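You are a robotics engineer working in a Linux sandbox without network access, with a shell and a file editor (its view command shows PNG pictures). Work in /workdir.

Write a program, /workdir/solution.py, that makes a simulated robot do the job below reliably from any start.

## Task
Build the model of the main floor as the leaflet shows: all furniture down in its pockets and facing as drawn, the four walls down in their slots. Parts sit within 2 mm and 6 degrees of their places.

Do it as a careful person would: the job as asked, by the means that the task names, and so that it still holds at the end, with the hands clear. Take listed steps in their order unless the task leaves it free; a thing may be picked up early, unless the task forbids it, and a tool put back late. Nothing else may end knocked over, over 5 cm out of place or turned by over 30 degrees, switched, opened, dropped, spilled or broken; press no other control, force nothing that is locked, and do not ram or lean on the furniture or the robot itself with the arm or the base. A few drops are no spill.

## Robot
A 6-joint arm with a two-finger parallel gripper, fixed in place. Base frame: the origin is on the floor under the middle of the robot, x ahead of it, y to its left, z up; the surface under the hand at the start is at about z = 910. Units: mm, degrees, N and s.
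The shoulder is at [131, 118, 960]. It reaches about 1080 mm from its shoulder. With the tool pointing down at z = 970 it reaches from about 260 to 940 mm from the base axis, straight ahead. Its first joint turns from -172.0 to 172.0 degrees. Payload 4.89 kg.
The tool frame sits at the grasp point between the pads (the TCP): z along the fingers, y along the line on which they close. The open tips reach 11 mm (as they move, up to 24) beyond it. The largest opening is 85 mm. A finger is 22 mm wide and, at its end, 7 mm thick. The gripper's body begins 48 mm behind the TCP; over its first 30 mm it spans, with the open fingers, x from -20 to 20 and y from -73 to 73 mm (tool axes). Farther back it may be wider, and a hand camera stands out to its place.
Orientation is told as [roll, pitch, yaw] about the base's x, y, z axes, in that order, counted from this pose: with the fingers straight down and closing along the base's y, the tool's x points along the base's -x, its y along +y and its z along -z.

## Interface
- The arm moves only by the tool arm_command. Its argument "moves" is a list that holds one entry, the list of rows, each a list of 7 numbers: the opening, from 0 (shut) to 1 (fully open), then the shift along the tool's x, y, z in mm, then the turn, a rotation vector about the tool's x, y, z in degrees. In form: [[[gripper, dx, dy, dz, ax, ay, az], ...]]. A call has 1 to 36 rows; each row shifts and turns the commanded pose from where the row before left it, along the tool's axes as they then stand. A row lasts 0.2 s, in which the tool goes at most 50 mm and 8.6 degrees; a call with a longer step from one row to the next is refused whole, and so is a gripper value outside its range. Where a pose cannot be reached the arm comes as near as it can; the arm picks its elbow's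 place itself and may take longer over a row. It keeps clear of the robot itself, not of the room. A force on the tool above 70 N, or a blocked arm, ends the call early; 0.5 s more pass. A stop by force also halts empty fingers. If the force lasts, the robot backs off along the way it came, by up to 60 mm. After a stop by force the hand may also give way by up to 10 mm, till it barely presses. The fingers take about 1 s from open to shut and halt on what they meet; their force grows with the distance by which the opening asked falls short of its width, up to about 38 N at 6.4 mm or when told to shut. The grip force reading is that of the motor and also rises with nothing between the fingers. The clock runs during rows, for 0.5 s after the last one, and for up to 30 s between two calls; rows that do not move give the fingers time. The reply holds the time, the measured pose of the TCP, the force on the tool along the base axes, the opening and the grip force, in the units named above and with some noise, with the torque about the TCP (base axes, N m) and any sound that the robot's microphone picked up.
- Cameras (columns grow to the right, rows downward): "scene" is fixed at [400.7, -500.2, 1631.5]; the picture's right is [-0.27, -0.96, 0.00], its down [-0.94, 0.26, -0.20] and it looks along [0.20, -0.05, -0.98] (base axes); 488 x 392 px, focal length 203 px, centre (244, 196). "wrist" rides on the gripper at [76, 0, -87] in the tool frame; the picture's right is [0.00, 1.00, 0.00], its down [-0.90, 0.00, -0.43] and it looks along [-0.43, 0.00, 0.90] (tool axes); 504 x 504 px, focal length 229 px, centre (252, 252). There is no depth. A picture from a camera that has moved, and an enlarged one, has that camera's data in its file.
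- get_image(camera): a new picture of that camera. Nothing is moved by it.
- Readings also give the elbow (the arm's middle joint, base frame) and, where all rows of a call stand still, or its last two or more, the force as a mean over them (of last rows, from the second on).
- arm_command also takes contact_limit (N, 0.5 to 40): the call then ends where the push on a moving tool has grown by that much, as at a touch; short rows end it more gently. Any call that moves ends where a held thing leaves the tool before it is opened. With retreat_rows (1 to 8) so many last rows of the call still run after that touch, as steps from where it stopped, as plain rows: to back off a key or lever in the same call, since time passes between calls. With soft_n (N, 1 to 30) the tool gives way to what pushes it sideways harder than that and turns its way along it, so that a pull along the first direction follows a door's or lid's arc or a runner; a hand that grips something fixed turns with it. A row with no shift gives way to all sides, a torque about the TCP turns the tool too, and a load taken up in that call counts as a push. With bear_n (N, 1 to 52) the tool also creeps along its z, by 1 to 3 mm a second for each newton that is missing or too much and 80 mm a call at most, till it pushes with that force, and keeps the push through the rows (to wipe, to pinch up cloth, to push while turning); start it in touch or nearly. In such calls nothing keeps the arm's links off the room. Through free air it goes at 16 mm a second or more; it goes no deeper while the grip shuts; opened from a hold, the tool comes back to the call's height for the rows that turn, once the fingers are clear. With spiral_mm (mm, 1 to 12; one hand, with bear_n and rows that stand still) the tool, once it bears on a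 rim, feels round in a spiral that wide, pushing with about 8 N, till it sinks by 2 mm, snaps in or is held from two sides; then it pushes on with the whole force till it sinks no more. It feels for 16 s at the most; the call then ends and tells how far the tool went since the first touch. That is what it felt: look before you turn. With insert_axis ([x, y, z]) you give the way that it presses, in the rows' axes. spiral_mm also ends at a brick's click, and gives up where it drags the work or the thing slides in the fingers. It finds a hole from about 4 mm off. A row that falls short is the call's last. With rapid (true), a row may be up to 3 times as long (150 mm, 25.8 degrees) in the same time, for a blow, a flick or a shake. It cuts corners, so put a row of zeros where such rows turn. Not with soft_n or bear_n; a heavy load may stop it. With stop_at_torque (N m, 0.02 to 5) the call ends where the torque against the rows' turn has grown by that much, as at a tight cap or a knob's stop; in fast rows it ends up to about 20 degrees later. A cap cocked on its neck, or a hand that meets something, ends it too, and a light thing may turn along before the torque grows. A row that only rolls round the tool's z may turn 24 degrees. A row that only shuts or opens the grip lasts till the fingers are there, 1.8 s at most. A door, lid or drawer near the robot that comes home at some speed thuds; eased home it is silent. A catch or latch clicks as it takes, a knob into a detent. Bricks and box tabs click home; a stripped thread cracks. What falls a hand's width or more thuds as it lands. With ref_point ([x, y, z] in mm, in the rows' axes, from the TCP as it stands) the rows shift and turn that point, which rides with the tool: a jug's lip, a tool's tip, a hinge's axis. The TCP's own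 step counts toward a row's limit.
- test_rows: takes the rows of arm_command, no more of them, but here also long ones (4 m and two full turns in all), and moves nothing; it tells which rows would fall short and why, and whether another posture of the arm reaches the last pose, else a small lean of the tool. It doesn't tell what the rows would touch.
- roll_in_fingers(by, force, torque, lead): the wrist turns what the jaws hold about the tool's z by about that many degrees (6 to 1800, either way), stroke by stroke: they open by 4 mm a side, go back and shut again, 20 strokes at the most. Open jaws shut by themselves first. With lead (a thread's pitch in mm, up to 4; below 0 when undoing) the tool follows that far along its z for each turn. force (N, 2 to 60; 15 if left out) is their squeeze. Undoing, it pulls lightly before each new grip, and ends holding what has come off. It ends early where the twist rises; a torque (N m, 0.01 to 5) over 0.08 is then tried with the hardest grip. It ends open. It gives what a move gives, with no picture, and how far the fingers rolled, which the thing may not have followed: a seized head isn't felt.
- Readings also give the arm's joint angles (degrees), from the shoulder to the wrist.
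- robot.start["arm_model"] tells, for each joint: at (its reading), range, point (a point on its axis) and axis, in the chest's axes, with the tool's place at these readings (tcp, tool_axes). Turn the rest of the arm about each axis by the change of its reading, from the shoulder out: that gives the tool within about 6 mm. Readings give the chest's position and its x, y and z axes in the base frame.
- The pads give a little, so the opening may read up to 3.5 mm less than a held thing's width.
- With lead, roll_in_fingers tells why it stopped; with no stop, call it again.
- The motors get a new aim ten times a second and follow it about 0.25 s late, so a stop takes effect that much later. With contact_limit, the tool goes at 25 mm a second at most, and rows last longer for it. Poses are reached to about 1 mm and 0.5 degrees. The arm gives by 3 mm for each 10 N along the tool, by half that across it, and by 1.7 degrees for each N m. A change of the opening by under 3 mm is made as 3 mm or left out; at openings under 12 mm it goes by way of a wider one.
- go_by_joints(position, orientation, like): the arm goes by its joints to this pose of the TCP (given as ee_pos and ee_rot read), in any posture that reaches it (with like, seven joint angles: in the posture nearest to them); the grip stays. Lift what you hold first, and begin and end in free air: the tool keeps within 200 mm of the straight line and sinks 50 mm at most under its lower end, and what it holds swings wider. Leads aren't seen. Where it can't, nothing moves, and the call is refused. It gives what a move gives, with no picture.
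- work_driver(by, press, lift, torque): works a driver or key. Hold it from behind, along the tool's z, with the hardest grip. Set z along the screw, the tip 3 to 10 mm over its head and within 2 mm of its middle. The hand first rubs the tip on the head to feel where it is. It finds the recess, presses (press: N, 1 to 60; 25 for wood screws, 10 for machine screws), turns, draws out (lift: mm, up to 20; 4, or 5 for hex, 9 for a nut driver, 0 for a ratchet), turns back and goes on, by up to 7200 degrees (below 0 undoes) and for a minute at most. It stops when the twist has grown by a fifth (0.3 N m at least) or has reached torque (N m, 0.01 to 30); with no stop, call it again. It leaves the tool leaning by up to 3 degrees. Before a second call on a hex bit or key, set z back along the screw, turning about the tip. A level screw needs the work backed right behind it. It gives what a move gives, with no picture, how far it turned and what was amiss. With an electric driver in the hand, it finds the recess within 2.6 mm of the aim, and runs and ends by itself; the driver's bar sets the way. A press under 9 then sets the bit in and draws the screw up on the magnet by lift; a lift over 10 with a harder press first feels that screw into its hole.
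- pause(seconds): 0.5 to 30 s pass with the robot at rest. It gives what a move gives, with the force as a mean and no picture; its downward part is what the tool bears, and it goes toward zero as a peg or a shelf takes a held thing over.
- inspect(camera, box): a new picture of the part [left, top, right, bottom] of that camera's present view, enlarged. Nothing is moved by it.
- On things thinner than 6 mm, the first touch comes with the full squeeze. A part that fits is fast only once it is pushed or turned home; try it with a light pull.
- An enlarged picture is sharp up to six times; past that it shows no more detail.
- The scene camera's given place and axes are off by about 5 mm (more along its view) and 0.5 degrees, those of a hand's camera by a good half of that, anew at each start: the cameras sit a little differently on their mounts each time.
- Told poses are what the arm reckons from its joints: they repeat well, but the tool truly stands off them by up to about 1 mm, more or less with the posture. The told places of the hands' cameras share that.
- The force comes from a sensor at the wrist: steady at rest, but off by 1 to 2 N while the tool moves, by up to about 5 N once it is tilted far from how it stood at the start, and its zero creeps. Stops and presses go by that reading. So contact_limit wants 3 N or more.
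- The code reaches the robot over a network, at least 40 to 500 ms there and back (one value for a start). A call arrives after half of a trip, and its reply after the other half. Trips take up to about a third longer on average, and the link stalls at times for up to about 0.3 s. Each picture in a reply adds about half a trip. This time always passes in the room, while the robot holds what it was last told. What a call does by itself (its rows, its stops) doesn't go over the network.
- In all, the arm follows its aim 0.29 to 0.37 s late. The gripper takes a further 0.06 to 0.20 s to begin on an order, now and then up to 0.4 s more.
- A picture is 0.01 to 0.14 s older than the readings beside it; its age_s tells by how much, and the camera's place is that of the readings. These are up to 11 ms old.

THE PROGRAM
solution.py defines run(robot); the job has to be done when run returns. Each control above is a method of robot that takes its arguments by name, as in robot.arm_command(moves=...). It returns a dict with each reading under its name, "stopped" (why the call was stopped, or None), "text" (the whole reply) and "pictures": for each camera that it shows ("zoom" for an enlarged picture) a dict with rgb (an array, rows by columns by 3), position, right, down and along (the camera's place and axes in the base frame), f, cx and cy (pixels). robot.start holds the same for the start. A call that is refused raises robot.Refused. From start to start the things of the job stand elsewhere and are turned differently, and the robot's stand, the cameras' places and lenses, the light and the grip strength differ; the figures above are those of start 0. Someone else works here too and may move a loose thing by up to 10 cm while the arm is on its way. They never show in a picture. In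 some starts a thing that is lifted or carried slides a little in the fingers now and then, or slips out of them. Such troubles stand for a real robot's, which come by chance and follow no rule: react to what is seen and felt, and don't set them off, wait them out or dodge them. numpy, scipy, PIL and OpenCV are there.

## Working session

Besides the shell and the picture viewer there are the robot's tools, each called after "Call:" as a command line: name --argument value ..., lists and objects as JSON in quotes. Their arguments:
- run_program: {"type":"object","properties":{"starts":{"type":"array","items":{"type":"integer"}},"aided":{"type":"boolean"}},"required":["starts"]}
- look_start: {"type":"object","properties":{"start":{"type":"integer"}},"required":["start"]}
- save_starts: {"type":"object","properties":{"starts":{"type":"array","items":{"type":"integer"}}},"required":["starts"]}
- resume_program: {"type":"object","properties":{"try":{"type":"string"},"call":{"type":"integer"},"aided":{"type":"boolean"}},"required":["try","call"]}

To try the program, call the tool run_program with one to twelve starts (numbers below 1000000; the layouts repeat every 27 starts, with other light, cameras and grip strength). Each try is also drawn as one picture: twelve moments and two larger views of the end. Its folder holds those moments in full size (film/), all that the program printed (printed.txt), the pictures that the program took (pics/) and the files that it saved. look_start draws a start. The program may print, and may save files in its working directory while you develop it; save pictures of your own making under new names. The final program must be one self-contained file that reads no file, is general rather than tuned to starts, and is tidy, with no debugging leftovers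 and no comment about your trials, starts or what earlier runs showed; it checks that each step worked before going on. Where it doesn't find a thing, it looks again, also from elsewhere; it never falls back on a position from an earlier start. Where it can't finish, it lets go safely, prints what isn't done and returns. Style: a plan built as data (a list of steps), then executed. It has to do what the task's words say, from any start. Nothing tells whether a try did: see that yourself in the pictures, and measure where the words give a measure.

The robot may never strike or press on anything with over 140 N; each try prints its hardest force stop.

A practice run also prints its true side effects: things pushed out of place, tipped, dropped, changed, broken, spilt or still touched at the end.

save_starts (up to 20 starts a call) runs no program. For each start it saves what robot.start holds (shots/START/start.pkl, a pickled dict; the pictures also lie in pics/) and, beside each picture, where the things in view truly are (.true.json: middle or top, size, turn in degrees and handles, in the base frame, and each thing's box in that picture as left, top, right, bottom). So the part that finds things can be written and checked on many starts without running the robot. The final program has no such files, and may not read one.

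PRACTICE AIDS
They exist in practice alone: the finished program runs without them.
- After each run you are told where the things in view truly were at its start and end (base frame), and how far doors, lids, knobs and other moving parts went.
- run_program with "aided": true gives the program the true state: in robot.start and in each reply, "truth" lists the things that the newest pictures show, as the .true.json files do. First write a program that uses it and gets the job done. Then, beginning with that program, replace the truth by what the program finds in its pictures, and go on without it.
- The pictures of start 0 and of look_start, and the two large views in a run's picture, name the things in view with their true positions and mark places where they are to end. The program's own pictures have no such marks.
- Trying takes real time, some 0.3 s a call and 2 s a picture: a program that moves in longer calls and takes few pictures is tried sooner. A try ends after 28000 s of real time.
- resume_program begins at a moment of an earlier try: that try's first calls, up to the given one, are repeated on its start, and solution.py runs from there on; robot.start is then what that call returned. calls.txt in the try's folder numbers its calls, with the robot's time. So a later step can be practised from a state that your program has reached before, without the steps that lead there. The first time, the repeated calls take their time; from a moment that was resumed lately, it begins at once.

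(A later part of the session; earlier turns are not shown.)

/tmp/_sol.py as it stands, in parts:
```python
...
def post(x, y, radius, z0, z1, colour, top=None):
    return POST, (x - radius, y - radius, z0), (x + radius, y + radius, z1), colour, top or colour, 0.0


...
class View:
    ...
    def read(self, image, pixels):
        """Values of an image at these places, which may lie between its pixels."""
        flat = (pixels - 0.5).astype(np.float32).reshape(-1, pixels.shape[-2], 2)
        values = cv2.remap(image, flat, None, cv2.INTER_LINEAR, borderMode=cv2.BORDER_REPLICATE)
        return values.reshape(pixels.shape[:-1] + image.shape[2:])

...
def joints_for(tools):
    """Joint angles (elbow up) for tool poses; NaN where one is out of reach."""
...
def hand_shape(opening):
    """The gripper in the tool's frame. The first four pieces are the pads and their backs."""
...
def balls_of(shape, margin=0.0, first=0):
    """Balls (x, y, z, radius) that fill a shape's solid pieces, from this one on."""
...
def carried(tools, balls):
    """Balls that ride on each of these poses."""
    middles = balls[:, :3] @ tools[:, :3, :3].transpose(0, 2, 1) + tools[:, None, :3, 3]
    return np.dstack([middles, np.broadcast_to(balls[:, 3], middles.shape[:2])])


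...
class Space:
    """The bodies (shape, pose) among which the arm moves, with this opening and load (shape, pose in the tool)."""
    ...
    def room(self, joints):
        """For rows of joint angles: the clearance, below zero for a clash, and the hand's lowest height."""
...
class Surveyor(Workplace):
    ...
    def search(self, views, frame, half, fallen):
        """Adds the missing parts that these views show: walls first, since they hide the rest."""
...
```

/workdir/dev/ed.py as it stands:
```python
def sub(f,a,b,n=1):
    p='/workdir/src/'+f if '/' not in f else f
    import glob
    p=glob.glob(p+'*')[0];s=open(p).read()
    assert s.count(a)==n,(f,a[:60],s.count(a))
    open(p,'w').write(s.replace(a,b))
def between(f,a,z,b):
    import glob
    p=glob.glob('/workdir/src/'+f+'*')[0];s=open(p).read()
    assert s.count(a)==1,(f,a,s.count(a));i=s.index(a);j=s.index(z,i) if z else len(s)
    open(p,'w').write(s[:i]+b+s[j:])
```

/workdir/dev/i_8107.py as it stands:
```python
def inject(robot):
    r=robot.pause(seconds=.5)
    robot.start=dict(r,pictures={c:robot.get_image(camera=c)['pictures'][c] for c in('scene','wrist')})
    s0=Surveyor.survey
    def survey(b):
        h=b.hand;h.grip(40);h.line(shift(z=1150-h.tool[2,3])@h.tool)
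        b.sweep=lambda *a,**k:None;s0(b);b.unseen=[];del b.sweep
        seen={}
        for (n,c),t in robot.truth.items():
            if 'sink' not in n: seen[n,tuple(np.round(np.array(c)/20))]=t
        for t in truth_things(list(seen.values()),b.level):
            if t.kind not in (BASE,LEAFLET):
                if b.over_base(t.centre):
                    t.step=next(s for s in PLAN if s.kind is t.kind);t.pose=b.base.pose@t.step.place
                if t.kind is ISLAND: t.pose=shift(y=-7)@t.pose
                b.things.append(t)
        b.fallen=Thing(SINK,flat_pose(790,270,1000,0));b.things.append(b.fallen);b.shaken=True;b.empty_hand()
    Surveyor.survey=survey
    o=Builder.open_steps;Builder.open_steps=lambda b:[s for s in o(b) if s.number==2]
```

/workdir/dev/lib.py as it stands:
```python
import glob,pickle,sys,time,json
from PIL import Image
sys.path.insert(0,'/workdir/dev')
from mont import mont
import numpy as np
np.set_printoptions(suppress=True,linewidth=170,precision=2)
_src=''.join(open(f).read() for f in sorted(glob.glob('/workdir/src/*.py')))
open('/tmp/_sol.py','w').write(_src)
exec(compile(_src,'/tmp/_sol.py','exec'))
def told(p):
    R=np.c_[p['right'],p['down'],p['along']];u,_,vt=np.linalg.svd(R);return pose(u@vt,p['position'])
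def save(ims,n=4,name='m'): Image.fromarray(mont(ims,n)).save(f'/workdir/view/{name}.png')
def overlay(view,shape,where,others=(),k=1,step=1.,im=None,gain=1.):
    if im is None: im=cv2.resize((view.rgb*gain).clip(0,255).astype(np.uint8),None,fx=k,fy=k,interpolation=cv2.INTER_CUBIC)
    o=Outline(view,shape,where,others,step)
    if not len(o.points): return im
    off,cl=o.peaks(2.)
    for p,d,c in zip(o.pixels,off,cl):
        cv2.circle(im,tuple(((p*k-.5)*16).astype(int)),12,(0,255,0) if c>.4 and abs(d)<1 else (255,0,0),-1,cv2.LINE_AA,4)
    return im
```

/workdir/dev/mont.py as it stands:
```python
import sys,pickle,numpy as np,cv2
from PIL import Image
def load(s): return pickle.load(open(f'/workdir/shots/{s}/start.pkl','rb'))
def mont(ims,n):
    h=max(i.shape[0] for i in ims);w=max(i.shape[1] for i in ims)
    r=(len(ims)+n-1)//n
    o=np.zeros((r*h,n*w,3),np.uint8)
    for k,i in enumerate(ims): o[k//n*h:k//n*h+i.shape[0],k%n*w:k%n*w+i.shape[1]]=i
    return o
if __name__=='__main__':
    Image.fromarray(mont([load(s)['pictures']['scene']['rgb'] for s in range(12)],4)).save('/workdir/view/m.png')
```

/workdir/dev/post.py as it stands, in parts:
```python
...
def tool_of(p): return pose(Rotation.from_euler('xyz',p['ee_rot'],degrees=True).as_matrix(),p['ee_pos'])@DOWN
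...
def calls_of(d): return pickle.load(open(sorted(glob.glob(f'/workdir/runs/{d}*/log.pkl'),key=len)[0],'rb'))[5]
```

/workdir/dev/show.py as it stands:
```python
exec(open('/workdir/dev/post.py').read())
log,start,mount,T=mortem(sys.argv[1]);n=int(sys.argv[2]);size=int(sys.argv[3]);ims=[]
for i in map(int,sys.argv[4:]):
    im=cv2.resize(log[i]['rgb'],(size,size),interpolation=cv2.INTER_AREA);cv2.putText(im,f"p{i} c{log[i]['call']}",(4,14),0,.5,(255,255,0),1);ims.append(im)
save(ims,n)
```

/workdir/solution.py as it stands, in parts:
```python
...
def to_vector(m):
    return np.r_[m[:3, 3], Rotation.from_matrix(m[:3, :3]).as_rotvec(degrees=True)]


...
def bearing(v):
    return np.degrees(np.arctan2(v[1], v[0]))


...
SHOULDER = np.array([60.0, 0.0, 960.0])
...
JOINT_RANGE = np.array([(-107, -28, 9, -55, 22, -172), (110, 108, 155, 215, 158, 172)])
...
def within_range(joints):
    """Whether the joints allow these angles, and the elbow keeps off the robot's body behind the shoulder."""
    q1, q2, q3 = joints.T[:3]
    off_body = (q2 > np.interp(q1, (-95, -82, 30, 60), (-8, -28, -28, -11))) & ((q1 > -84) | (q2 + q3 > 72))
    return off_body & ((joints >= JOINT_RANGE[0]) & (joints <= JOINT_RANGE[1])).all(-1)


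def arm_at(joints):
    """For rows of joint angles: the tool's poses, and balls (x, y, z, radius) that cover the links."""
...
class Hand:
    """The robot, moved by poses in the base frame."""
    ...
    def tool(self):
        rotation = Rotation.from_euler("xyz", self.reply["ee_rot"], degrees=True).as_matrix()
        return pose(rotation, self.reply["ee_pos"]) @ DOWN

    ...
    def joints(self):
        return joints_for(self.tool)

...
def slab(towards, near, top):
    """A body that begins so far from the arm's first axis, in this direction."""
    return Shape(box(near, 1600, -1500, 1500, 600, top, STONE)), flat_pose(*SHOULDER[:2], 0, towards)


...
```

View /workdir/runs/037_start8107/film.png

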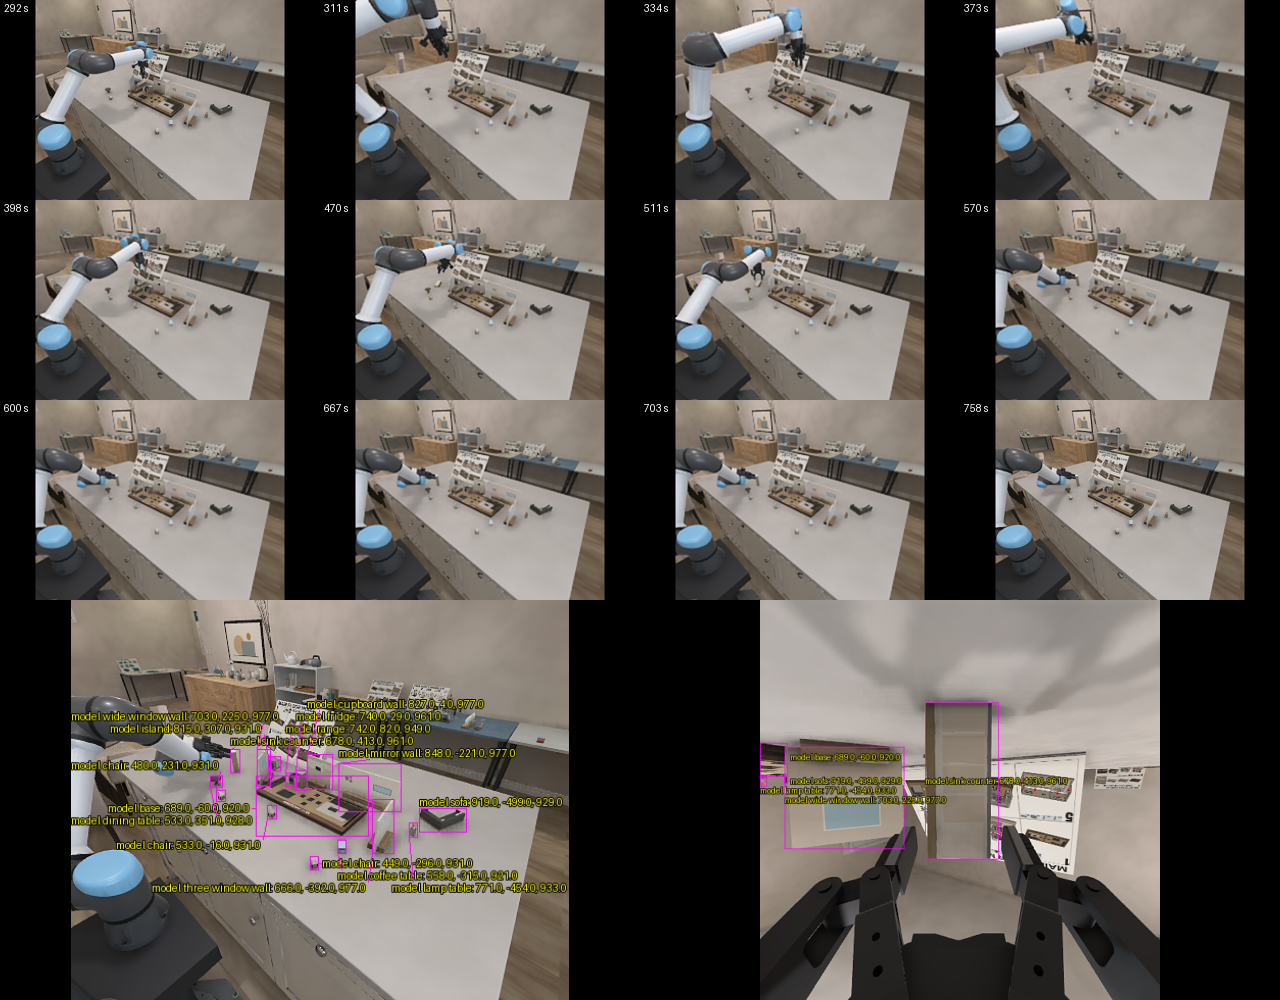

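```bash
cd /workdir; cat > dev/q7.py <<'E'
exec(open('/workdir/dev/post.py').read())
np.set_printoptions(precision=1)
calls=calls_of('037_start8107')
for i in list(range(63,74))+[len(calls)-1]:
    n,kw,r=calls[i]
    if n!='arm_command': continue
    t=tool_of(r)
    print(i+1,len(kw['moves'][0]),np.array(r['ee_pos']),np.array(r['joint angles']),joints_for(t),np.array(r['elbow']),r['stopped'])
    for k in r:
        if 'reach' in k or 'allow' in k: print('    ',k,r[k])
print(calls[68][2]['text']);print(calls[70][2]['text'])
st=pickle.load(open(glob.glob('/workdir/shots/*/start.pkl')[0],'rb'))
for j in st['arm_model']['joints'] if 'joints' in st['arm_model'] else [st['arm_model']]: print(j)
E
python3 dev/q7.py
```

```text
64 30 [ 658.4  419.9 1017.8] [ 41.4  40.5   0.   89.  171.1 152.8  45. ] [ 41.4  40.4  89.1 171.1 152.8  45. ] [ 262.1  187.9 1283. ] None
     joints allow a turn about the tool's z of [130.0, -220.0]
66 5 [ 658.6  419.9 1003.3] [ 41.3  40.9   0.   89.3 169.6 152.   47.2] [ 41.3  40.9  89.4 169.6 152.   47.2] [ 265.   188.8 1281.1] None
     joints allow a turn about the tool's z of [120.0, -220.0]
67 10 [658.7 419.7 994. ] [ 41.3  41.8   0.   89.5 170.8 152.1  47.1] [ 41.3  41.8  89.6 170.8 152.1  47.1] [ 268.   191.9 1277. ] stopped in row 8: the force on the tool changed by as much as was asked; the commanded pose now lies on the row's line, as far along as the tool got
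     joints allow a turn about the tool's z of [120.0, -220.0]
68 1 [658.7 419.7 994. ] [ 41.3  41.8   0.   89.5 170.8 152.1  47.1] [ 41.3  41.8  89.6 170.8 152.1  47.1] [ 268.   191.9 1277. ] None
     joints allow a turn about the tool's z of [120.0, -140.0]
69 8 [ 653.5  423.3 1003. ] [ 41.8  40.8   0.   89.6 169.1 152.4  47.9] [ 41.8  40.8  89.6 169.2 152.3  47.8] [ 262.2  190.  1281.9] None
     out of reach, approached as far as the arm can row 2 (row 2: the arm would meet the robot's body; short by 5.0 mm and 0.0 degrees)
     joints allow a turn about the tool's z of [0.0, -140.0]
71 36 [ 653.9  423.1 1005.2] [ 41.8  40.6   0.   89.5 168.9 152.4  47.9] [ 41.8  40.6  89.5 168.8 152.4  47.9] [ 261.1  189.8 1283. ] None
     out of reach, approached as far as the arm can row 1 (row 1: the arm would meet the robot's body; short by 6.0 mm and 0.0 degrees)
     joints allow a turn about the tool's z of [0.0, -140.0]
72 36 [ 653.9  423.1 1005.1] [ 41.8  40.6   0.   89.5 168.9 152.4  47.9] [ 41.8  40.6  89.5 168.8 152.4  47.9] [ 262.1  190.1 1282.9] None
     out of reach, approached as far as the arm can row 1 (row 1: the arm would meet the robot's body; short by 9.0 mm and 0.0 degrees)
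     joints allow a turn about the tool's z of [0.0, -140.0]
73 36 [ 653.9  423.2 1005.1] [ 41.8  40.6   0.   89.5 168.9 152.4  47.9] [ 41.8  40.6  89.5 168.8 152.4  48. ] [ 262.1  190.1 1282.9] None
     out of reach, approached as far as the arm can row 1 (row 1: the arm would meet the robot's body; short by 9.0 mm and 0.0 degrees)
     joints allow a turn about the tool's z of [0.0, -140.0]
74 36 [ 653.9  423.2 1005.1] [ 41.8  40.6   0.   89.5 168.9 152.4  47.9] [ 41.8  40.6  89.5 168.8 152.4  48. ] [ 262.1  190.1 1282.9] None
     out of reach, approached as far as the arm can row 1 (row 1: the arm would meet the robot's body; short by 9.0 mm and 0.0 degrees)
     joints allow a turn about the tool's z of [0.0, -140.0]
187 10 [ 653.9  423.2 1005.1] [ 41.8  40.6   0.   89.5 168.9 152.4  47.9] [ 41.8  40.6  89.5 168.8 152.4  48. ] [ 262.1  190.1 1282.9] None
     out of reach, approached as far as the arm can row 1 (row 1: the arm would meet the robot's body; short by 12.0 mm and 0.0 degrees)
     joints allow a turn about the tool's z of [0.0, -140.0]
time: 535.1
ee_pos: [653.5, 423.3, 1003.0]
ee_rot: [0.2, -68.8, -30.2]
contact_force: [-2.4, 0.8, 0.3]
wrist_torque: [0.0, -0.13, 0.07]
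opening: 59.5
grip_force: 0.0
joint angles: [41.8, 40.8, 0.0, 89.6, 169.1, 152.4, 47.9]
elbow: [262.2, 190.0, 1281.9]
out of reach, approached as far as the arm can: row 2 (row 2: the arm would meet the robot's body; short by 5.0 mm and 0.0 degrees)
joints allow a turn about the tool's z of: [0.0, -140.0]
chest position: [0.1, -0.1, 960.0]
chest axes: [[1.0, 0.0, 0.0], [0.0, 1.0, 0.0], [0.0, 0.0, 1.0]]
time: 537.5
ee_pos: [653.9, 423.1, 1005.2]
ee_rot: [0.2, -68.8, -30.3]
contact_force: [-2.5, 1.0, 0.2]
wrist_torque: [0.01, -0.12, 0.07]
opening: 59.5
grip_force: 0.1
joint angles: [41.8, 40.6, 0.0, 89.5, 168.9, 152.4, 47.9]
elbow: [261.1, 189.8, 1283.0]
out of reach, approached as far as the arm can: row 1 (row 1: the arm would meet the robot's body; short by 6.0 mm and 0.0 degrees)
joints allow a turn about the tool's z of: [0.0, -140.0]
chest position: [0.1, -0.1, 960.0]
chest axes: [[1.0, 0.0, 0.0], [0.0, 1.0, 0.0], [0.0, 0.0, 1.0]]
{'at': [21.51, 0.12, 0.0, 78.39, 78.64, 89.93, 21.37], 'range': [[-170.0, 170.0], [-95.0, 112.0], [0.0, 0.0], [2.0, 164.0], [-66.0, 273.0], [-170.0, 170.0], [-175.0, 175.0]], 'point': [[60.0, 0.0, 0.0], [9.4, 128.4, 0.0], [9.4, 128.4, 0.0], [58.3, 6.8, 425.0], [415.7, 147.7, 503.1], [369.1, 265.8, 503.1], [462.3, 302.7, 403.3]], 'axis': [[0.0, 0.0, 1.0], [-0.3667, 0.9304, 0.0], [0.0, 0.0, 0.0], [-0.3667, 0.9304, 0.0], [0.3667, -0.9304, 0.0], [-0.9304, -0.3667, -0.0022], [0.0016, 0.0019, -1.0]], 'slides': [False, False, False, False, False, False, False], 'tcp': [462.5, 303.0, 261.2], 'tool_axes': [[-1.0, -0.0025, -0.0016], [-0.0025, 1.0, 0.0019], [0.0016, 0.0019, -1.0]]}
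```

```bash
cd /workdir; cat > dev/p_self.py <<'E'
def run(robot):
    import re
    h=Hand(robot);q0=h.joints;out=[]
    def test(qs):
        tools=[h.tool,*arm_at(qs)[0]]
        rows=[[1.,*map(float,to_vector(inv(a)@b))] for a,b in zip(tools,tools[1:])]
        try: return robot.test_rows(moves=[rows])['text']
        except robot.Refused as e: return 'REFUSED '+str(e)
    for q4 in (-50,-10,40,90,130,170,210):
        for end in (162,18):
            for q6 in range(-165,166,15):
                a=np.array([q0[0],15,75,q4,90,q6]);b=a.copy();b[4]=end
                qs=np.vstack([np.linspace(q0,a,12)[1:],np.linspace(a,b,26)[1:]])
                out.append((qs,test(qs)))
    pickle.dump(out,open('self.pkl','wb'))
    for t in list({re.sub(r'[\d.]+','',t):t for _,t in out}.values())[:6]: print(t[:400])
E
cat src/*.py dev/spy.py dev/p_self.py > solution.py
```

```text
(no output)
```

Call:
run_program --starts '[0]' --aided true

```text
start 0: the program ran to its end; ended at 16 s after 322 calls; force stops 0; side effects: none; picture: runs/038_start0/film.png
truly, at the start (base frame, mm): model base middle [561.0, -380.0, 920.0], turned -136.0 degrees; model sink counter middle [633.0, -54.0, 935.0], turned 160.0 degrees; model range middle [999.0, -170.0, 935.0], turned -150.0 degrees; model fridge middle [198.0, -650.0, 947.0], turned 139.0 degrees; model island middle [949.0, -19.0, 931.0], turned 34.0 degrees; model dining table middle [967.0, -256.0, 928.0], turned -156.0 degrees; model chair middle [198.0, -794.0, 931.0], turned 90.0 degrees; model chair middle [281.0, -495.0, 931.0], turned -95.0 degrees; model chair middle [674.0, -133.0, 931.0], turned -83.0 degrees; model chair middle [838.0, -146.0, 931.0], turned 153.0 degrees; model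 sofa middle [428.0, -840.0, 929.0], turned 179.0 degrees; model coffee table middle [232.0, -419.0, 921.0], turned 17.0 degrees; model lamp table middle [431.0, -648.0, 933.0], turned 126.0 degrees; model mirror wall middle [631.0, -630.0, 977.0], turned -157.0 degrees; model cupboard wall middle [825.0, -382.0, 977.0], turned -130.0 degrees; model wide window wall middle [794.0, -224.0, 977.0], turned -26.0 degrees
truly, at the end (base frame, mm): model base middle [561.0, -380.0, 920.0], turned -136.0 degrees; model sink counter middle [633.0, -54.0, 935.0], turned 160.0 degrees; model range middle [999.0, -170.0, 935.0], turned -150.0 degrees; model fridge middle [198.0, -650.0, 947.0], turned 139.0 degrees; model island middle [949.0, -19.0, 931.0], turned 34.0 degrees; model dining table middle [967.0, -256.0, 928.0], turned -156.0 degrees; model chair middle [198.0, -794.0, 931.0], turned 90.0 degrees; model chair middle [281.0, -495.0, 931.0], turned -95.0 degrees; model chair middle [674.0, -133.0, 931.0], turned -83.0 degrees; model chair middle [838.0, -146.0, 931.0], turned 153.0 degrees; model sofa middle [428.0, -840.0, 929.0], turned 179.0 degrees; model coffee table middle [232.0, -419.0, 921.0], turned 17.0 degrees; model lamp table middle [431.0, -648.0, 933.0], turned 126.0 degrees; model mirror wall middle [631.0, -630.0, 977.0], turned -157.0 degrees; model cupboard wall middle [825.0, -382.0, 977.0], turned -130.0 degrees; model wide window wall middle [794.0, -224.0, 977.0], turned -26.0 degrees
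would fall short: row 17, 18, 19, 20, 21, 22, 23, 24, 25, 26, 27, 28, 29, 30, 31, 32, 33, 34, 35, 36 (row 17: the arm would meet the robot's body; short by 8.0 mm and 2.0 degrees; another posture of the arm reaches the last pose)
would fall short: row 19, 20, 21, 22, 23, 24, 25, 26, 27, 28, 29, 30, 31, 32, 33, 34, 35, 36 (row 19: the arm would meet the robot's body; short by 11.0 mm and 3.0 degrees; another posture of the arm reaches the last pose)
would fall short: row 21, 22, 23, 24, 25, 26, 27, 28, 29, 30, 31, 32, 33, 34, 35, 36 (row 21: the arm would meet the robot's body; short by 8.0 mm and 2.0 degrees; another posture of the arm reaches the last pose)
would fall short: row 22, 23, 24, 25, 26, 27, 28, 29, 30, 31, 32, 33, 34, 35, 36 (row 22: the arm would meet the robot's body; short by 8.0 mm and 2.0 degrees; another posture of the arm reaches the last pose)
would fall short: row 22, 23, 24, 25, 26, 27, 28, 29, 30, 31, 32, 33, 34, 35, 36 (row 22: the arm would meet the robot's body; short by 11.0 mm and 3.0 degrees; no clear posture reaches the last pose from here; it does with the tool turned by [10.0, -10.0, -5.0] degrees about the base axes)
would fall short: row 20, 21, 22, 23, 24, 25, 26, 27, 28, 29, 30, 31, 32, 33, 34, 35, 36 (row 20: the arm would meet the robot's body; short by 8.0 mm and 2.0 degrees; no clear posture reaches the last pose from here; it does with the tool turned by [-11.0, 10.0, 1.0] degrees about the base axes)
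```

```bash
cd /workdir; cat > dev/q8.py <<'E'
exec(open('/workdir/dev/lib.py').read())
import re
out=pickle.load(open('/workdir/runs/038_start0/self.pkl','rb'))
S=Space([],85)
i=0
for q4 in (-50,-10,40,90,130,170,210):
    for end in (162,18):
        row=[];mine=[]
        for q6 in range(-165,166,15):
            qs,t=out[i];i+=1
            m=re.search(r'\(row (\d+): ([^;]*)',t)
            row.append('  .' if not m else ('%3d'%qs[int(m[1])-1,4] if int(m[1])>11 else 'xxx'))
            if m and 'body' not in m[2]: row[-1]='  ?'
            bad=np.flatnonzero(S.room(qs[10:])[0]<0)
            mine.append('  .' if not len(bad) else '%3d'%qs[10+bad[0],4])
        print('%4d %3d robot'%(q4,end),' '.join(row));print('         mine ',' '.join(mine))
E
python3 dev/q8.py
```

```text
 -50 162 robot 107 113 118 121 121 115 110 107 104 104 104 104 107 113 118 121 121 115 110 107 104 104 104
         mine   95  90  90  90  90  90  90  92  90  90  90  92  98 101 101  98  92  90  90  90  92  90  90
 -50  18 robot   .   .   .   .   .   .   .   .   .   .   .   .   .   .   .   .   .   .   .   .   .   .   .
         mine   20  90  90  90  90  90  90  20  90  90  90  20  20  20  20  20  20  90  90  90  20  90  90
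 -10 162 robot 101 101 101 101 107 110 113 115 118 121 124   . 101 101 101 101 107 110 113 115 118 121 124
         mine   90  90  90  92  95  90  90  90  90  92  95  92  90  90  90  90  95  98 101 107 101  98  95
 -10  18 robot   .   .   .   .   .   .   .   .   .   .   .   .   .   .   .   .   .   .   .   .   .   .   .
         mine   90  90  90  20  20  90  90  90  90  20  20  20  90  90  90  90  20  20  20  20  20  20  20
  40 162 robot   . 159 153 153 153 156 162   .   .   .   .   .   . 159 153 153 153 156 162   .   .   .   .
         mine  153 159 159 147 144 150 156 115 113 115 127 138 147 156 141 138 144 150 159 159 159 159 159
  40  18 robot   .   .   .   .   .   .   .   .   .   .   .   .   .   .   .   .   .   .   .   .   .   .   .
         mine   20  20  20  20  20  20  20  20  20  20  20  20  20  20  20  20  20  20  20  20  20  20  20
  90 162 robot   . 153 150 150 150 156 162   .   .   .   .   .   . 153 150 150 150 156 162   .   .   .   .
         mine  159 159 159 159 159 159 159 159 138 138 147 159 159 159 159 159 159 159 159 159 159 159 159
  90  18 robot   .   .   .   .   .   .   .   .   .   .   .   .   .   .   .   .   .   .   .   .   .   .   .
         mine   20  20  20  20  20  20  20  20  20  20  20  20  20  20  20  20  20  20  20  20  20  20  20
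 130 162 robot   . 150 147 147 147 153 159   .   .   .   .   .   . 150 147 147 147 153 159   .   .   .   .
         mine  159 159 159 159 159 159 159 153 147 150 159 159 159 159 159 159 159 159 159 159 159 159 159
 130  18 robot   .   .   .   .   .   .   .   .   .   .   .   .   .   .   .   .   .   .   .   .   .   .   .
         mine   20  20  20  20  20  20  20  20  20  20  20  20  20  20  20  20  20  20  20  20  20  20  20
 170 162 robot   .   . 147 147 147 153 159   .   .   .   .   .   .   . 147 147 147 153 159   .   .   .   .
         mine  159 159 159 159 159 159 150 144 144 153 159 159 159 159 159 159 159 159 159 159 159 159 159
 170  18 robot   .   .   .   .   .   .   .   .   .   .   .   .   .   .   .   .   .   .   .   .   .   .   .
         mine   20  20  20  20  20  20  20  20  20  20  20  20  20  20  20  20  20  20  20  20  20  20  20
 210 162 robot 162 159 153 153 153 156 162   .   .   .   .   . 162 156 153 153 153 156 162   .   .   .   .
         mine  159 156 159 159 156 141 136 136 141 150 159 156 153 153 156 159 159 159 159 153 150 147 150
 210  18 robot   .   .   .   .   .   .   .   .   .   .   .   .   .   .   .   .   .   .   .   .   .   .   .
         mine   20  20  20  20  20  20  20  20  20  20  20  20  20  20  20  20  20  20  20  20  20  20  20
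```

```bash
cd /workdir; cat > /tmp/e.py <<'E'
exec(open('/workdir/dev/ed.py').read())
between('60','def within_range(','def arm_at(','''def within_range(joints):
    """Whether the joints allow these angles, the elbow keeps off the robot's body and the gripper off the wrist."""
    q1, q2, q3, _, q5, q6 = joints.T
    off_body = (q2 > np.interp(q1, (-95, -82, 30, 60), (-8, -28, -28, -11))) & ((q1 > -84) | (q2 + q3 > 72))
    off_wrist = (q5 < 141) | ((q6 - 10) % 180 > 105)
    return off_body & off_wrist & ((joints >= JOINT_RANGE[0]) & (joints <= JOINT_RANGE[1])).all(-1)


''')
E
python3 /tmp/e.py; cat > dev/p_self2.py <<'E'
def run(robot):
    import re,time
    h=Hand(robot);q0=h.joints;out=[];rng=np.random.default_rng(int(abs(h.tool[1,3])*10))
    S=Space([slab(bearing(h.tool[:3,3]-SHOULDER),200,910)],85);t0=time.time()
    while len(out)<1200:
        Q=rng.uniform(*JOINT_RANGE,(400,6));edge=rng.integers(0,6,400);side=rng.integers(0,2,400)
        for i in range(200): Q[i,edge[i]]=JOINT_RANGE[side[i],edge[i]]*1.0
        Q[:,0]=np.clip(Q[:,0],q0[0]-90,q0[0]+90)
        T=arm_at(Q)[0];ok=(S.room(Q)[0]>1)&(T[:,2,2]<-.28)&(T[:,2,3]<1500)&(T[:,2,3]>900)
        for q in Q[ok]:
            qs=np.linspace(q0,q,37)[1:]
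            if S.room(qs)[0].min()<0: continue
            tools=[h.tool,*arm_at(qs)[0]]
            rows=[[1.,*map(float,to_vector(inv(a)@b))] for a,b in zip(tools,tools[1:])]
            try: t=robot.test_rows(moves=[rows])['text']
            except robot.Refused as e: t='REFUSED '+str(e)
            out.append((qs,t))
    pickle.dump(out,open('self.pkl','wb'))
    print(len(out),collections.Counter((re.search(r'\(row \d+: ([^;]*)',t) or [0,t[:40]])[1] for _,t in out))
E
cat src/*.py dev/spy.py dev/p_self2.py > solution.py
```

```text
(no output)
```

Call:
run_program --starts '[0,7]' --aided true

```text
start 0: the program ran to its end; ended at 66 s after 1225 calls; force stops 0; side effects: none; picture: runs/039_start0/film.png
truly, at the start (base frame, mm): model base middle [561.0, -380.0, 920.0], turned -136.0 degrees; model sink counter middle [633.0, -54.0, 935.0], turned 160.0 degrees; model range middle [999.0, -170.0, 935.0], turned -150.0 degrees; model fridge middle [198.0, -650.0, 947.0], turned 139.0 degrees; model island middle [949.0, -19.0, 931.0], turned 34.0 degrees; model dining table middle [967.0, -256.0, 928.0], turned -156.0 degrees; model chair middle [198.0, -794.0, 931.0], turned 90.0 degrees; model chair middle [281.0, -495.0, 931.0], turned -95.0 degrees; model chair middle [674.0, -133.0, 931.0], turned -83.0 degrees; model chair middle [838.0, -146.0, 931.0], turned 153.0 degrees; model sofa middle [428.0, -840.0, 929.0], turned 179.0 degrees; model coffee table middle [232.0, -419.0, 921.0], turned 17.0 degrees; model lamp table middle [431.0, -648.0, 933.0], turned 126.0 degrees; model mirror wall middle [631.0, -630.0, 977.0], turned -157.0 degrees; model cupboard wall middle [825.0, -382.0, 977.0], turned -130.0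 degrees; model wide window wall middle [794.0, -224.0, 977.0], turned -26.0 degrees
truly, at the end (base frame, mm): model base middle [561.0, -380.0, 920.0], turned -136.0 degrees; model sink counter middle [633.0, -54.0, 935.0], turned 160.0 degrees; model range middle [999.0, -170.0, 935.0], turned -150.0 degrees; model fridge middle [198.0, -650.0, 947.0], turned 139.0 degrees; model island middle [949.0, -19.0, 931.0], turned 34.0 degrees; model dining table middle [967.0, -256.0, 928.0], turned -156.0 degrees; model chair middle [198.0, -794.0, 931.0], turned 90.0 degrees; model chair middle [281.0, -495.0, 931.0], turned -95.0 degrees; model chair middle [674.0, -133.0, 931.0], turned -83.0 degrees; model chair middle [838.0, -146.0, 931.0], turned 153.0 degrees; model sofa middle [428.0, -840.0, 929.0], turned 179.0 degrees; model coffee table middle [232.0, -419.0, 921.0], turned 17.0 degrees; model lamp table middle [431.0, -648.0, 933.0], turned 126.0 degrees; model mirror wall middle [631.0, -630.0, 977.0], turned -157.0 degrees; model cupboard wall middle [825.0, -382.0, 977.0], turned -130.0 degrees; model wide window wall middle [794.0, -224.0, 977.0], turned -26.0 degrees
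1225 Counter({'every row is in reach': 1218, "the arm would meet the robot's body": 7})

start 7: the program ran to its end; ended at 253 s after 1237 calls; force stops 0; side effects: none; picture: runs/039_start7/film.png
truly, at the start (base frame, mm): model base middle [689.0, -59.0, 920.0], turned -88.0 degrees; model sink counter middle [753.0, 390.0, 935.0], turned -94.0 degrees; model range middle [620.0, 408.0, 935.0], turned 39.0 degrees; model fridge middle [478.0, -176.0, 947.0], turned -97.0 degrees; model island middle [815.0, 301.0, 931.0], turned -80.0 degrees; model dining table middle [533.0, 351.0, 928.0], turned -11.0 degrees; model chair middle [449.0, -296.0, 931.0], turned 148.0 degrees; model chair middle [976.0, -204.0, 931.0], turned 178.0 degrees; model chair middle [533.0, -16.0, 931.0], turned 8.0 degrees; model chair middle [480.0, 231.0, 931.0], turned 93.0 degrees; model sofa middle [919.0, -499.0, 929.0], turned 157.0 degrees; model coffee table middle [559.0, -315.0, 921.0], turned 39.0 degrees; model lamp table middle [771.0, -454.0, 933.0], turned -171.0 degrees; model mirror wall middle [849.0, -221.0, 977.0], turned -87.0 degrees; model cupboard wall middle [827.0, 5.0, 977.0], turned -92.0 degrees; model wide window wall middle [703.0, 225.0, 977.0], turned 32.0 degrees
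truly, at the end (base frame, mm): model base middle [689.0, -59.0, 920.0], turned -88.0 degrees; model sink counter middle [753.0, 390.0, 935.0], turned -94.0 degrees; model range middle [620.0, 408.0, 935.0], turned 39.0 degrees; model fridge middle [478.0, -176.0, 947.0], turned -97.0 degrees; model island middle [815.0, 301.0, 931.0], turned -80.0 degrees; model dining table middle [533.0, 351.0, 928.0], turned -11.0 degrees; model chair middle [449.0, -296.0, 931.0], turned 148.0 degrees; model chair middle [976.0, -204.0, 931.0], turned 178.0 degrees; model chair middle [533.0, -16.0, 931.0], turned 8.0 degrees; model chair middle [480.0, 231.0, 931.0], turned 93.0 degrees; model sofa middle [919.0, -499.0, 929.0], turned 157.0 degrees; model coffee table middle [559.0, -315.0, 921.0], turned 39.0 degrees; model lamp table middle [771.0, -454.0, 933.0], turned -171.0 degrees; model mirror wall middle [849.0, -221.0, 977.0], turned -87.0 degrees; model cupboard wall middle [827.0, 5.0, 977.0], turned -92.0 degrees; model wide window wall middle [703.0, 225.0, 977.0], turned 32.0 degrees
1237 Counter({'every row is in reach': 1230, "the arm would meet the robot's body": 7})
```

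```bash
cd /workdir; cat > dev/q9.py <<'E'
exec(open('/workdir/dev/lib.py').read())
import re
np.set_printoptions(precision=0)
for d in sys.argv[1:]:
  out=pickle.load(open(f'/workdir/runs/{d}/self.pkl','rb'))
  for qs,t in out:
    m=re.search(r'\(row (\d+): ([^;]*)',t)
    if m:
        q=qs[int(m[1])-1];tools,links=arm_at(q);hand=carried(tools,balls_of(hand_shape(85),1.))
        own=norm(hand[:, ::5, None, :3] - links[:, None, 4:31:2, :3], axis=3) - links[:, None, 4:31:2, 3]
        print(d,m[1],q,qs[-1],'tcp',tools[0,:3,3],'own %.0f'%own.min(),'in range',within_range(q))
E
python3 dev/q9.py 039_start0 039_start7
```

```text
039_start0 36 [ 41. -19. 125. 107.  66. -34.] [ 41. -19. 125. 107.  66. -34.] tcp [ 169.  399. 1034.] own 152 in range True
039_start0 32 [ -72.  -19.   71.   60.   91. -156.] [ -77.  -21.   69.   57.   91. -172.] tcp [ 280. -249. 1376.] own 125 in range True
039_start0 36 [ 34. -25. 150.  95.  38. -56.] [ 34. -25. 150.  95.  38. -56.] tcp [  4. 354. 942.] own 92 in range True
039_start0 36 [ -78.  -20.   85.  105.   48. -116.] [ -78.  -20.   85.  105.   48. -116.] tcp [ 431. -334. 1450.] own 208 in range True
039_start0 35 [ -29.  -27.  129.   42.  110. -114.] [ -29.  -28.  130.   41.  110. -116.] tcp [ 123.   26. 1056.] own 52 in range True
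039_start0 30 [  13.  -15.  136.   73.   79. -148.] [  22.  -17.  145.   70.   77. -172.] tcp [133. 202. 936.] own 83 in range True
039_start0 34 [-72. -18.  74.  58.  96. -11.] [-74. -19.  73.  57.  96. -10.] tcp [ 258. -256. 1346.] own 98 in range True
039_start7 33 [ 20. -19.  20.  -2.  85. -41.] [ 28. -21.  14. -10.  85. -39.] tcp [ -38.  127. 1507.] own 33 in range True
039_start7 32 [  18.  -23.  136.   72.   79. -140.] [  28.  -27.  142.   71.   78. -150.] tcp [117. 207. 957.] own 75 in range True
039_start7 34 [-98.  -4.  81.  98.  61.  16.] [-100.   -4.   81.   99.   60.   21.] tcp [ 237. -554. 1310.] own 192 in range True
039_start7 34 [  23.  -24.   49.   13.  101. -120.] [  28.  -26.   47.    9.  102. -123.] tcp [  64.   97. 1450.] own 43 in range True
039_start7 31 [  15.  -21.  145.   70.  130. -124.] [  28.  -25.  155.   68.  136. -134.] tcp [144.   2. 949.] own 68 in range True
039_start7 36 [  28.  -21.   47.  -12.   64. -121.] [  28.  -21.   47.  -12.   64. -121.] tcp [ -85.  197. 1477.] own 87 in range True
039_start7 32 [-17. -17. 136.  67. 103.  27.] [-11. -20. 143.  65. 105.  38.] tcp [175.  48. 954.] own 87 in range True
```

```bash
cd /workdir; cat src/*.py dev/spy.py dev/i_8107.py dev/main.py > solution.py; python3 -c "import ast;ast.parse(open('solution.py').read())"
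```

```text
(no output)
```

Call:
resume_program --try "034_start8107" --call 111 --aided true

```text
start 8107: the program ran to its end; ended at 969 s after 214 calls; force stops 0; side effects: none; picture: runs/040_start8107/film.png
truly, at the start (base frame, mm): model base middle [689.0, -60.0, 920.0], turned -88.0 degrees; model sink counter middle [753.0, 390.0, 935.0], turned -94.0 degrees; model range middle [620.0, 407.0, 935.0], turned 39.0 degrees; model fridge middle [478.0, -176.0, 947.0], turned -97.0 degrees; model island middle [815.0, 300.0, 931.0], turned -80.0 degrees; model dining table middle [533.0, 351.0, 928.0], turned -11.0 degrees; model chair middle [449.0, -296.0, 931.0], turned 148.0 degrees; model chair middle [533.0, -16.0, 931.0], turned 8.0 degrees; model chair middle [480.0, 231.0, 931.0], turned 93.0 degrees; model sofa middle [919.0, -499.0, 929.0], turned 157.0 degrees; model coffee table middle [558.0, -315.0, 921.0], turned 39.0 degrees; model lamp table middle [771.0, -454.0, 933.0], turned -171.0 degrees; model mirror wall middle [848.0, -221.0, 977.0], turned -87.0 degrees; model cupboard wall middle [827.0, 4.0, 977.0], turned -92.0 degrees; model wide window wall middle [703.0, 225.0, 977.0], turned 32.0 degrees; model three window wall middle [666.0, -392.0, 977.0], turned 9.0 degrees
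truly, at the end (base frame, mm): model base middle [689.0, -60.0, 920.0], turned -88.0 degrees; model sink counter middle [702.0, 129.0, 949.0], turned 2.0 degrees; model range middle [742.0, 82.0, 949.0], turned -88.0 degrees; model fridge middle [740.0, 29.0, 961.0], turned -88.0 degrees; model island middle [657.0, 39.0, 945.0], turned -88.0 degrees; model dining table middle [533.0, 351.0, 928.0], turned -11.0 degrees; model chair middle [449.0, -296.0, 931.0], turned 148.0 degrees; model chair middle [533.0, -16.0, 931.0], turned 8.0 degrees; model chair middle [480.0, 231.0, 931.0], turned 93.0 degrees; model sofa middle [919.0, -499.0, 929.0], turned 157.0 degrees; model coffee table middle [558.0, -315.0, 921.0], turned 39.0 degrees; model lamp table middle [771.0, -454.0, 933.0], turned -171.0 degrees; model mirror wall middle [848.0, -221.0, 977.0], turned -87.0 degrees; model cupboard wall middle [827.0, 4.0, 977.0], turned -92.0 degrees; model wide window wall middle [703.0, 225.0, 977.0], turned 32.0 degrees; model three window wall middle [666.0, -392.0, 977.0], turned 9.0 degrees
[5 p2 55s] survey edge [ -0.35 239.  ] level 911.9 n=2 missing ['fridge', 'range', 'sink counter', 'island', 'dining table', 'chair', 'chair', 'chair', 'chair', 'lamp tab
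[42 p19 122s] plan lean 0 w42 tw0 cost 8.2+1.6+0.9 STAGE
[59 p24 199s] plan lean 20 w42 tw0 cost 10.7+0.8+0.8 STAGE
[84 p32 265s] search missing ['sink counter']
[72 p27 281s] examine 0 0.18/1043 sink counter [680. 412. 986.] yaw -180 up 0.00
[96 p38 334s] plan lean 20 w42 tw0 cost 8.2+3.2+0.6 STAGE
[113 p43 382s] plan lean 50 w24 tw0 cost 1.8+0.9+0.5 STAGE
   [144] taps [5.1, 0.4, 0.3] True
   [170] STOP stopped in row 6: the held thing left the tool; the commanded pose is now the measured one [-2.   0.2  6.1]
island: it slipped out of the fingers
peak MB 289
```

```bash
cd /workdir; cut -c1-150 runs/040_start8107/full.txt | sed -n 2,24p; cat > dev/q7.py <<'E'
exec(open('/workdir/dev/post.py').read())
np.set_printoptions(precision=1)
calls=calls_of(sys.argv[1])
for i in range(int(sys.argv[2]),int(sys.argv[3])):
    n,kw,r=calls[i]
    if n!='arm_command': continue
    print(i+1,len(kw['moves'][0]),kw.get('contact_limit'),np.array(r['ee_pos']),np.array(r['ee_rot']),r['opening'],np.array(r['contact_force']),(r['stopped'] or '')[:50])
E
python3 dev/q7.py 040_start8107 59 73; python3 dev/show.py 040_start8107 4 320 24 25 26 27 28 29 30 32
```

```text
[35 p16 71s] search missing []
[35 p16 85s] examine 1 0.69/1104 sink counter [831. 247. 924.] yaw 8 up 0.01
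[42 p19 122s] plan lean 0 w42 tw0 cost 8.2+1.6+0.9 STAGE
[54 p22 167s] examine 1 0.71/1284 sink counter [673. 413. 923.] yaw 40 up 0.01
[59 p24 199s] plan lean 20 w42 tw0 cost 10.7+0.8+0.8 STAGE
[84 p32 265s] search missing ['sink counter']
[90 p35 281s] search missing []
[72 p27 281s] examine 0 0.18/1043 sink counter [680. 412. 986.] yaw -180 up 0.00
[90 p35 293s] examine 1 0.81/1187 sink counter [661. 463. 924.] yaw -71 up 0.00
[96 p38 334s] plan lean 20 w42 tw0 cost 8.2+3.2+0.6 STAGE
   [104 p39] in hand 2.2 -0.6 -0.8 -0.2 0.9 0.0
[109 p41 377s] examine 1 0.77/1317 sink counter [658. 461. 963.] yaw -134 up -0.00
[113 p43 382s] plan lean 50 w24 tw0 cost 1.8+0.9+0.5 STAGE
   [121 p44] in hand 0.3 0.1 3.8 0.0 -1.6 -0.2
[126 p46 422s] examine 1 0.80/1062 sink counter [662. 464. 938.] yaw 20 up 1.00
[131 p48 422s] plan lean 0 w24 tw0 cost 0.0+0.5+0.5 
   [142] rim ok -0.1
   [144] taps [5.1, 0.4, 0.3] True
[150 p54 466s] examine 1 0.81/779 sink counter off 0.4 -0.1 0.5 0.1 -0.0 -0.1
[160 p59 488s] examine 1 0.74/582 island [815. 308. 933.] yaw -81 up 1.00
[164 p61 489s] plan lean 0 w72 tw0 cost 0.0+0.7+0.7 
   [170] STOP stopped in row 6: the held thing left the tool; the commanded pose is now the measured one [-2.   0.2  6.1]
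island: it slipped out of the fingers
60 13 None [703.6 433.4 967.3] [ 0.4 20.  40.3] 59.5 [-1.3 -0.1 -0.6] 
62 8 6 [700.1 430.3 942.7] [ 0.4 20.  39.8] 59.5 [-1.1  0.  -0.4] 
63 1 None [700.1 430.3 942.8] [ 0.4 20.  39.8] 42.4 [-1.2 -0.1 -0.2] 
64 6 None [700.4 430.4 965.2] [ 0.4 19.9 40.3] 42.4 [-1.3 -0.3 -1.5] 
65 36 None [ 669.4  428.6 1017.6] [  0.6 -70.1 -70.4] 42.4 [-3.7  0.3  2.8] 
66 2 None [ 669.3  428.5 1017.6] [  0.7 -70.  -70.6] 42.4 [-3.3  0.4  3. ] 
68 5 6 [ 669.1  428.6 1017.5] [  0.9 -70.1 -70.8] 42.4 [-2.6  0.4  2. ] stopped in row 3: the force on the tool changed by
69 17 4 [ 669.2  428.4 1017.6] [  0.7 -70.  -70.5] 42.4 [-2.8  1.   1.8] stopped in row 3: the force on the tool changed by
70 1 None [ 669.3  428.4 1017.5] [  0.6 -69.9 -70.5] 60.1 [-2.9  0.6  0.6] 
71 7 None [ 669.3  428.  1056.9] [ -0.1 -69.8 -70.1] 60.1 [-2.9  0.7  0.2] 
73 36 None [ 703.5  388.6 1096.4] [ 4.1 13.7 31.3] 60.1 [-1.3 -0.8 -0.4] 
```

View /workdir/view/m.png

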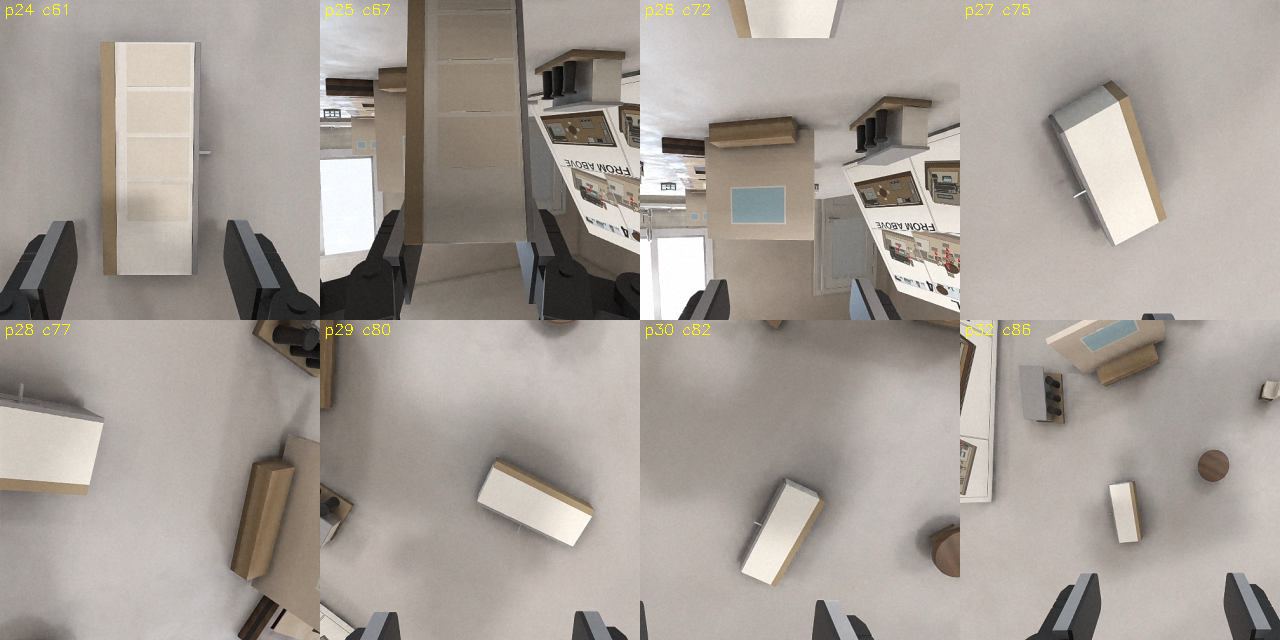

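```bash
cd /workdir; ls; ls src dev; wc -l src/*.py; cat dev/final.sh dev/mk.sh
```

```text
dev
pics
runs
shots
solution.py
src
start0
view
dev:
_states.py
b1.py
basem.py
bundle.py
bundle3.py
c1.py
c2.py
c3.py
c4.py
c5.py
cal20.pkl
cal3.pkl
cal7.py
calb20.pkl
calb3.pkl
calb7.pkl
calc20.pkl
calc3.pkl
calc7.pkl
data.py
dims.py
drop.py
drops.py
e1.py
e2.py
e3.py
e4.py
e5.py
e6.py
e7.py
ed.py
explib.py
f2.py
fake.py
final.sh
fitbase.py
fitp.py
h1.py
h2.py
h3.py
h4.py
i_8107.py
lastpics.py
lay.py
layouts.py
lib.py
m.py
m1.py
main.py
mk.sh
mkdrop.sh
mont.py
ortho.py
p_drop.py
p_look.py
p_self.py
p_self2.py
p_wall.py
parts.py
pm.py
post.py
q1.py
q2.py
q3.py
q4.py
q5.py
q6.py
q7.py
q8.py
q9.py
resume.py
s1.py
s2.py
show.py
solution_022.py
solution_033.py
spy.py
src_022
src_028
src_031
src_032
src_033
states.py
t1.py
t2.py
t3.py
t4.py
t4b.py
t5.py
t6.py
t7.py
t8.py
t9.py
tab.py
tedge.py
w1.py
w2.py
w3.py
w4.py
w5.py
w6.py
w7.py
w8.py
wa.pkl
wb.pkl
x1.py
x2.py

src:
10_geometry.py
20_shape.py
30_models.py
40_match.py
45_calib.py
50_search.py
60_arm.py
70_hand.py
80_room.py
81_survey.py
82_transfer.py
90_build.py
    94 src/10_geometry.py
   108 src/20_shape.py
   200 src/30_models.py
   246 src/40_match.py
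    44 src/45_calib.py
   245 src/50_search.py
   248 src/60_arm.py
    87 src/70_hand.py
   120 src/80_room.py
   316 src/81_survey.py
   168 src/82_transfer.py
   455 src/90_build.py
  2331 total
cd /workdir; python3 - <<'F'
import glob,ast
s="\n\n\n".join(open(f).read().strip("\n") for f in sorted(glob.glob("src/*.py")))+"\n"
ast.parse(s);assert max(map(len,s.split("\n")))<=120;assert "\n\n\n\n" not in s
open("solution.py","w").write(s);print(s.count("\n"),"lines")
F
cd /workdir; cat src/*.py dev/spy.py dev/main.py > solution.py; python3 -m pyflakes solution.py 2>/dev/null | head; python3 -c "import ast;ast.parse(open('solution.py').read())"
```

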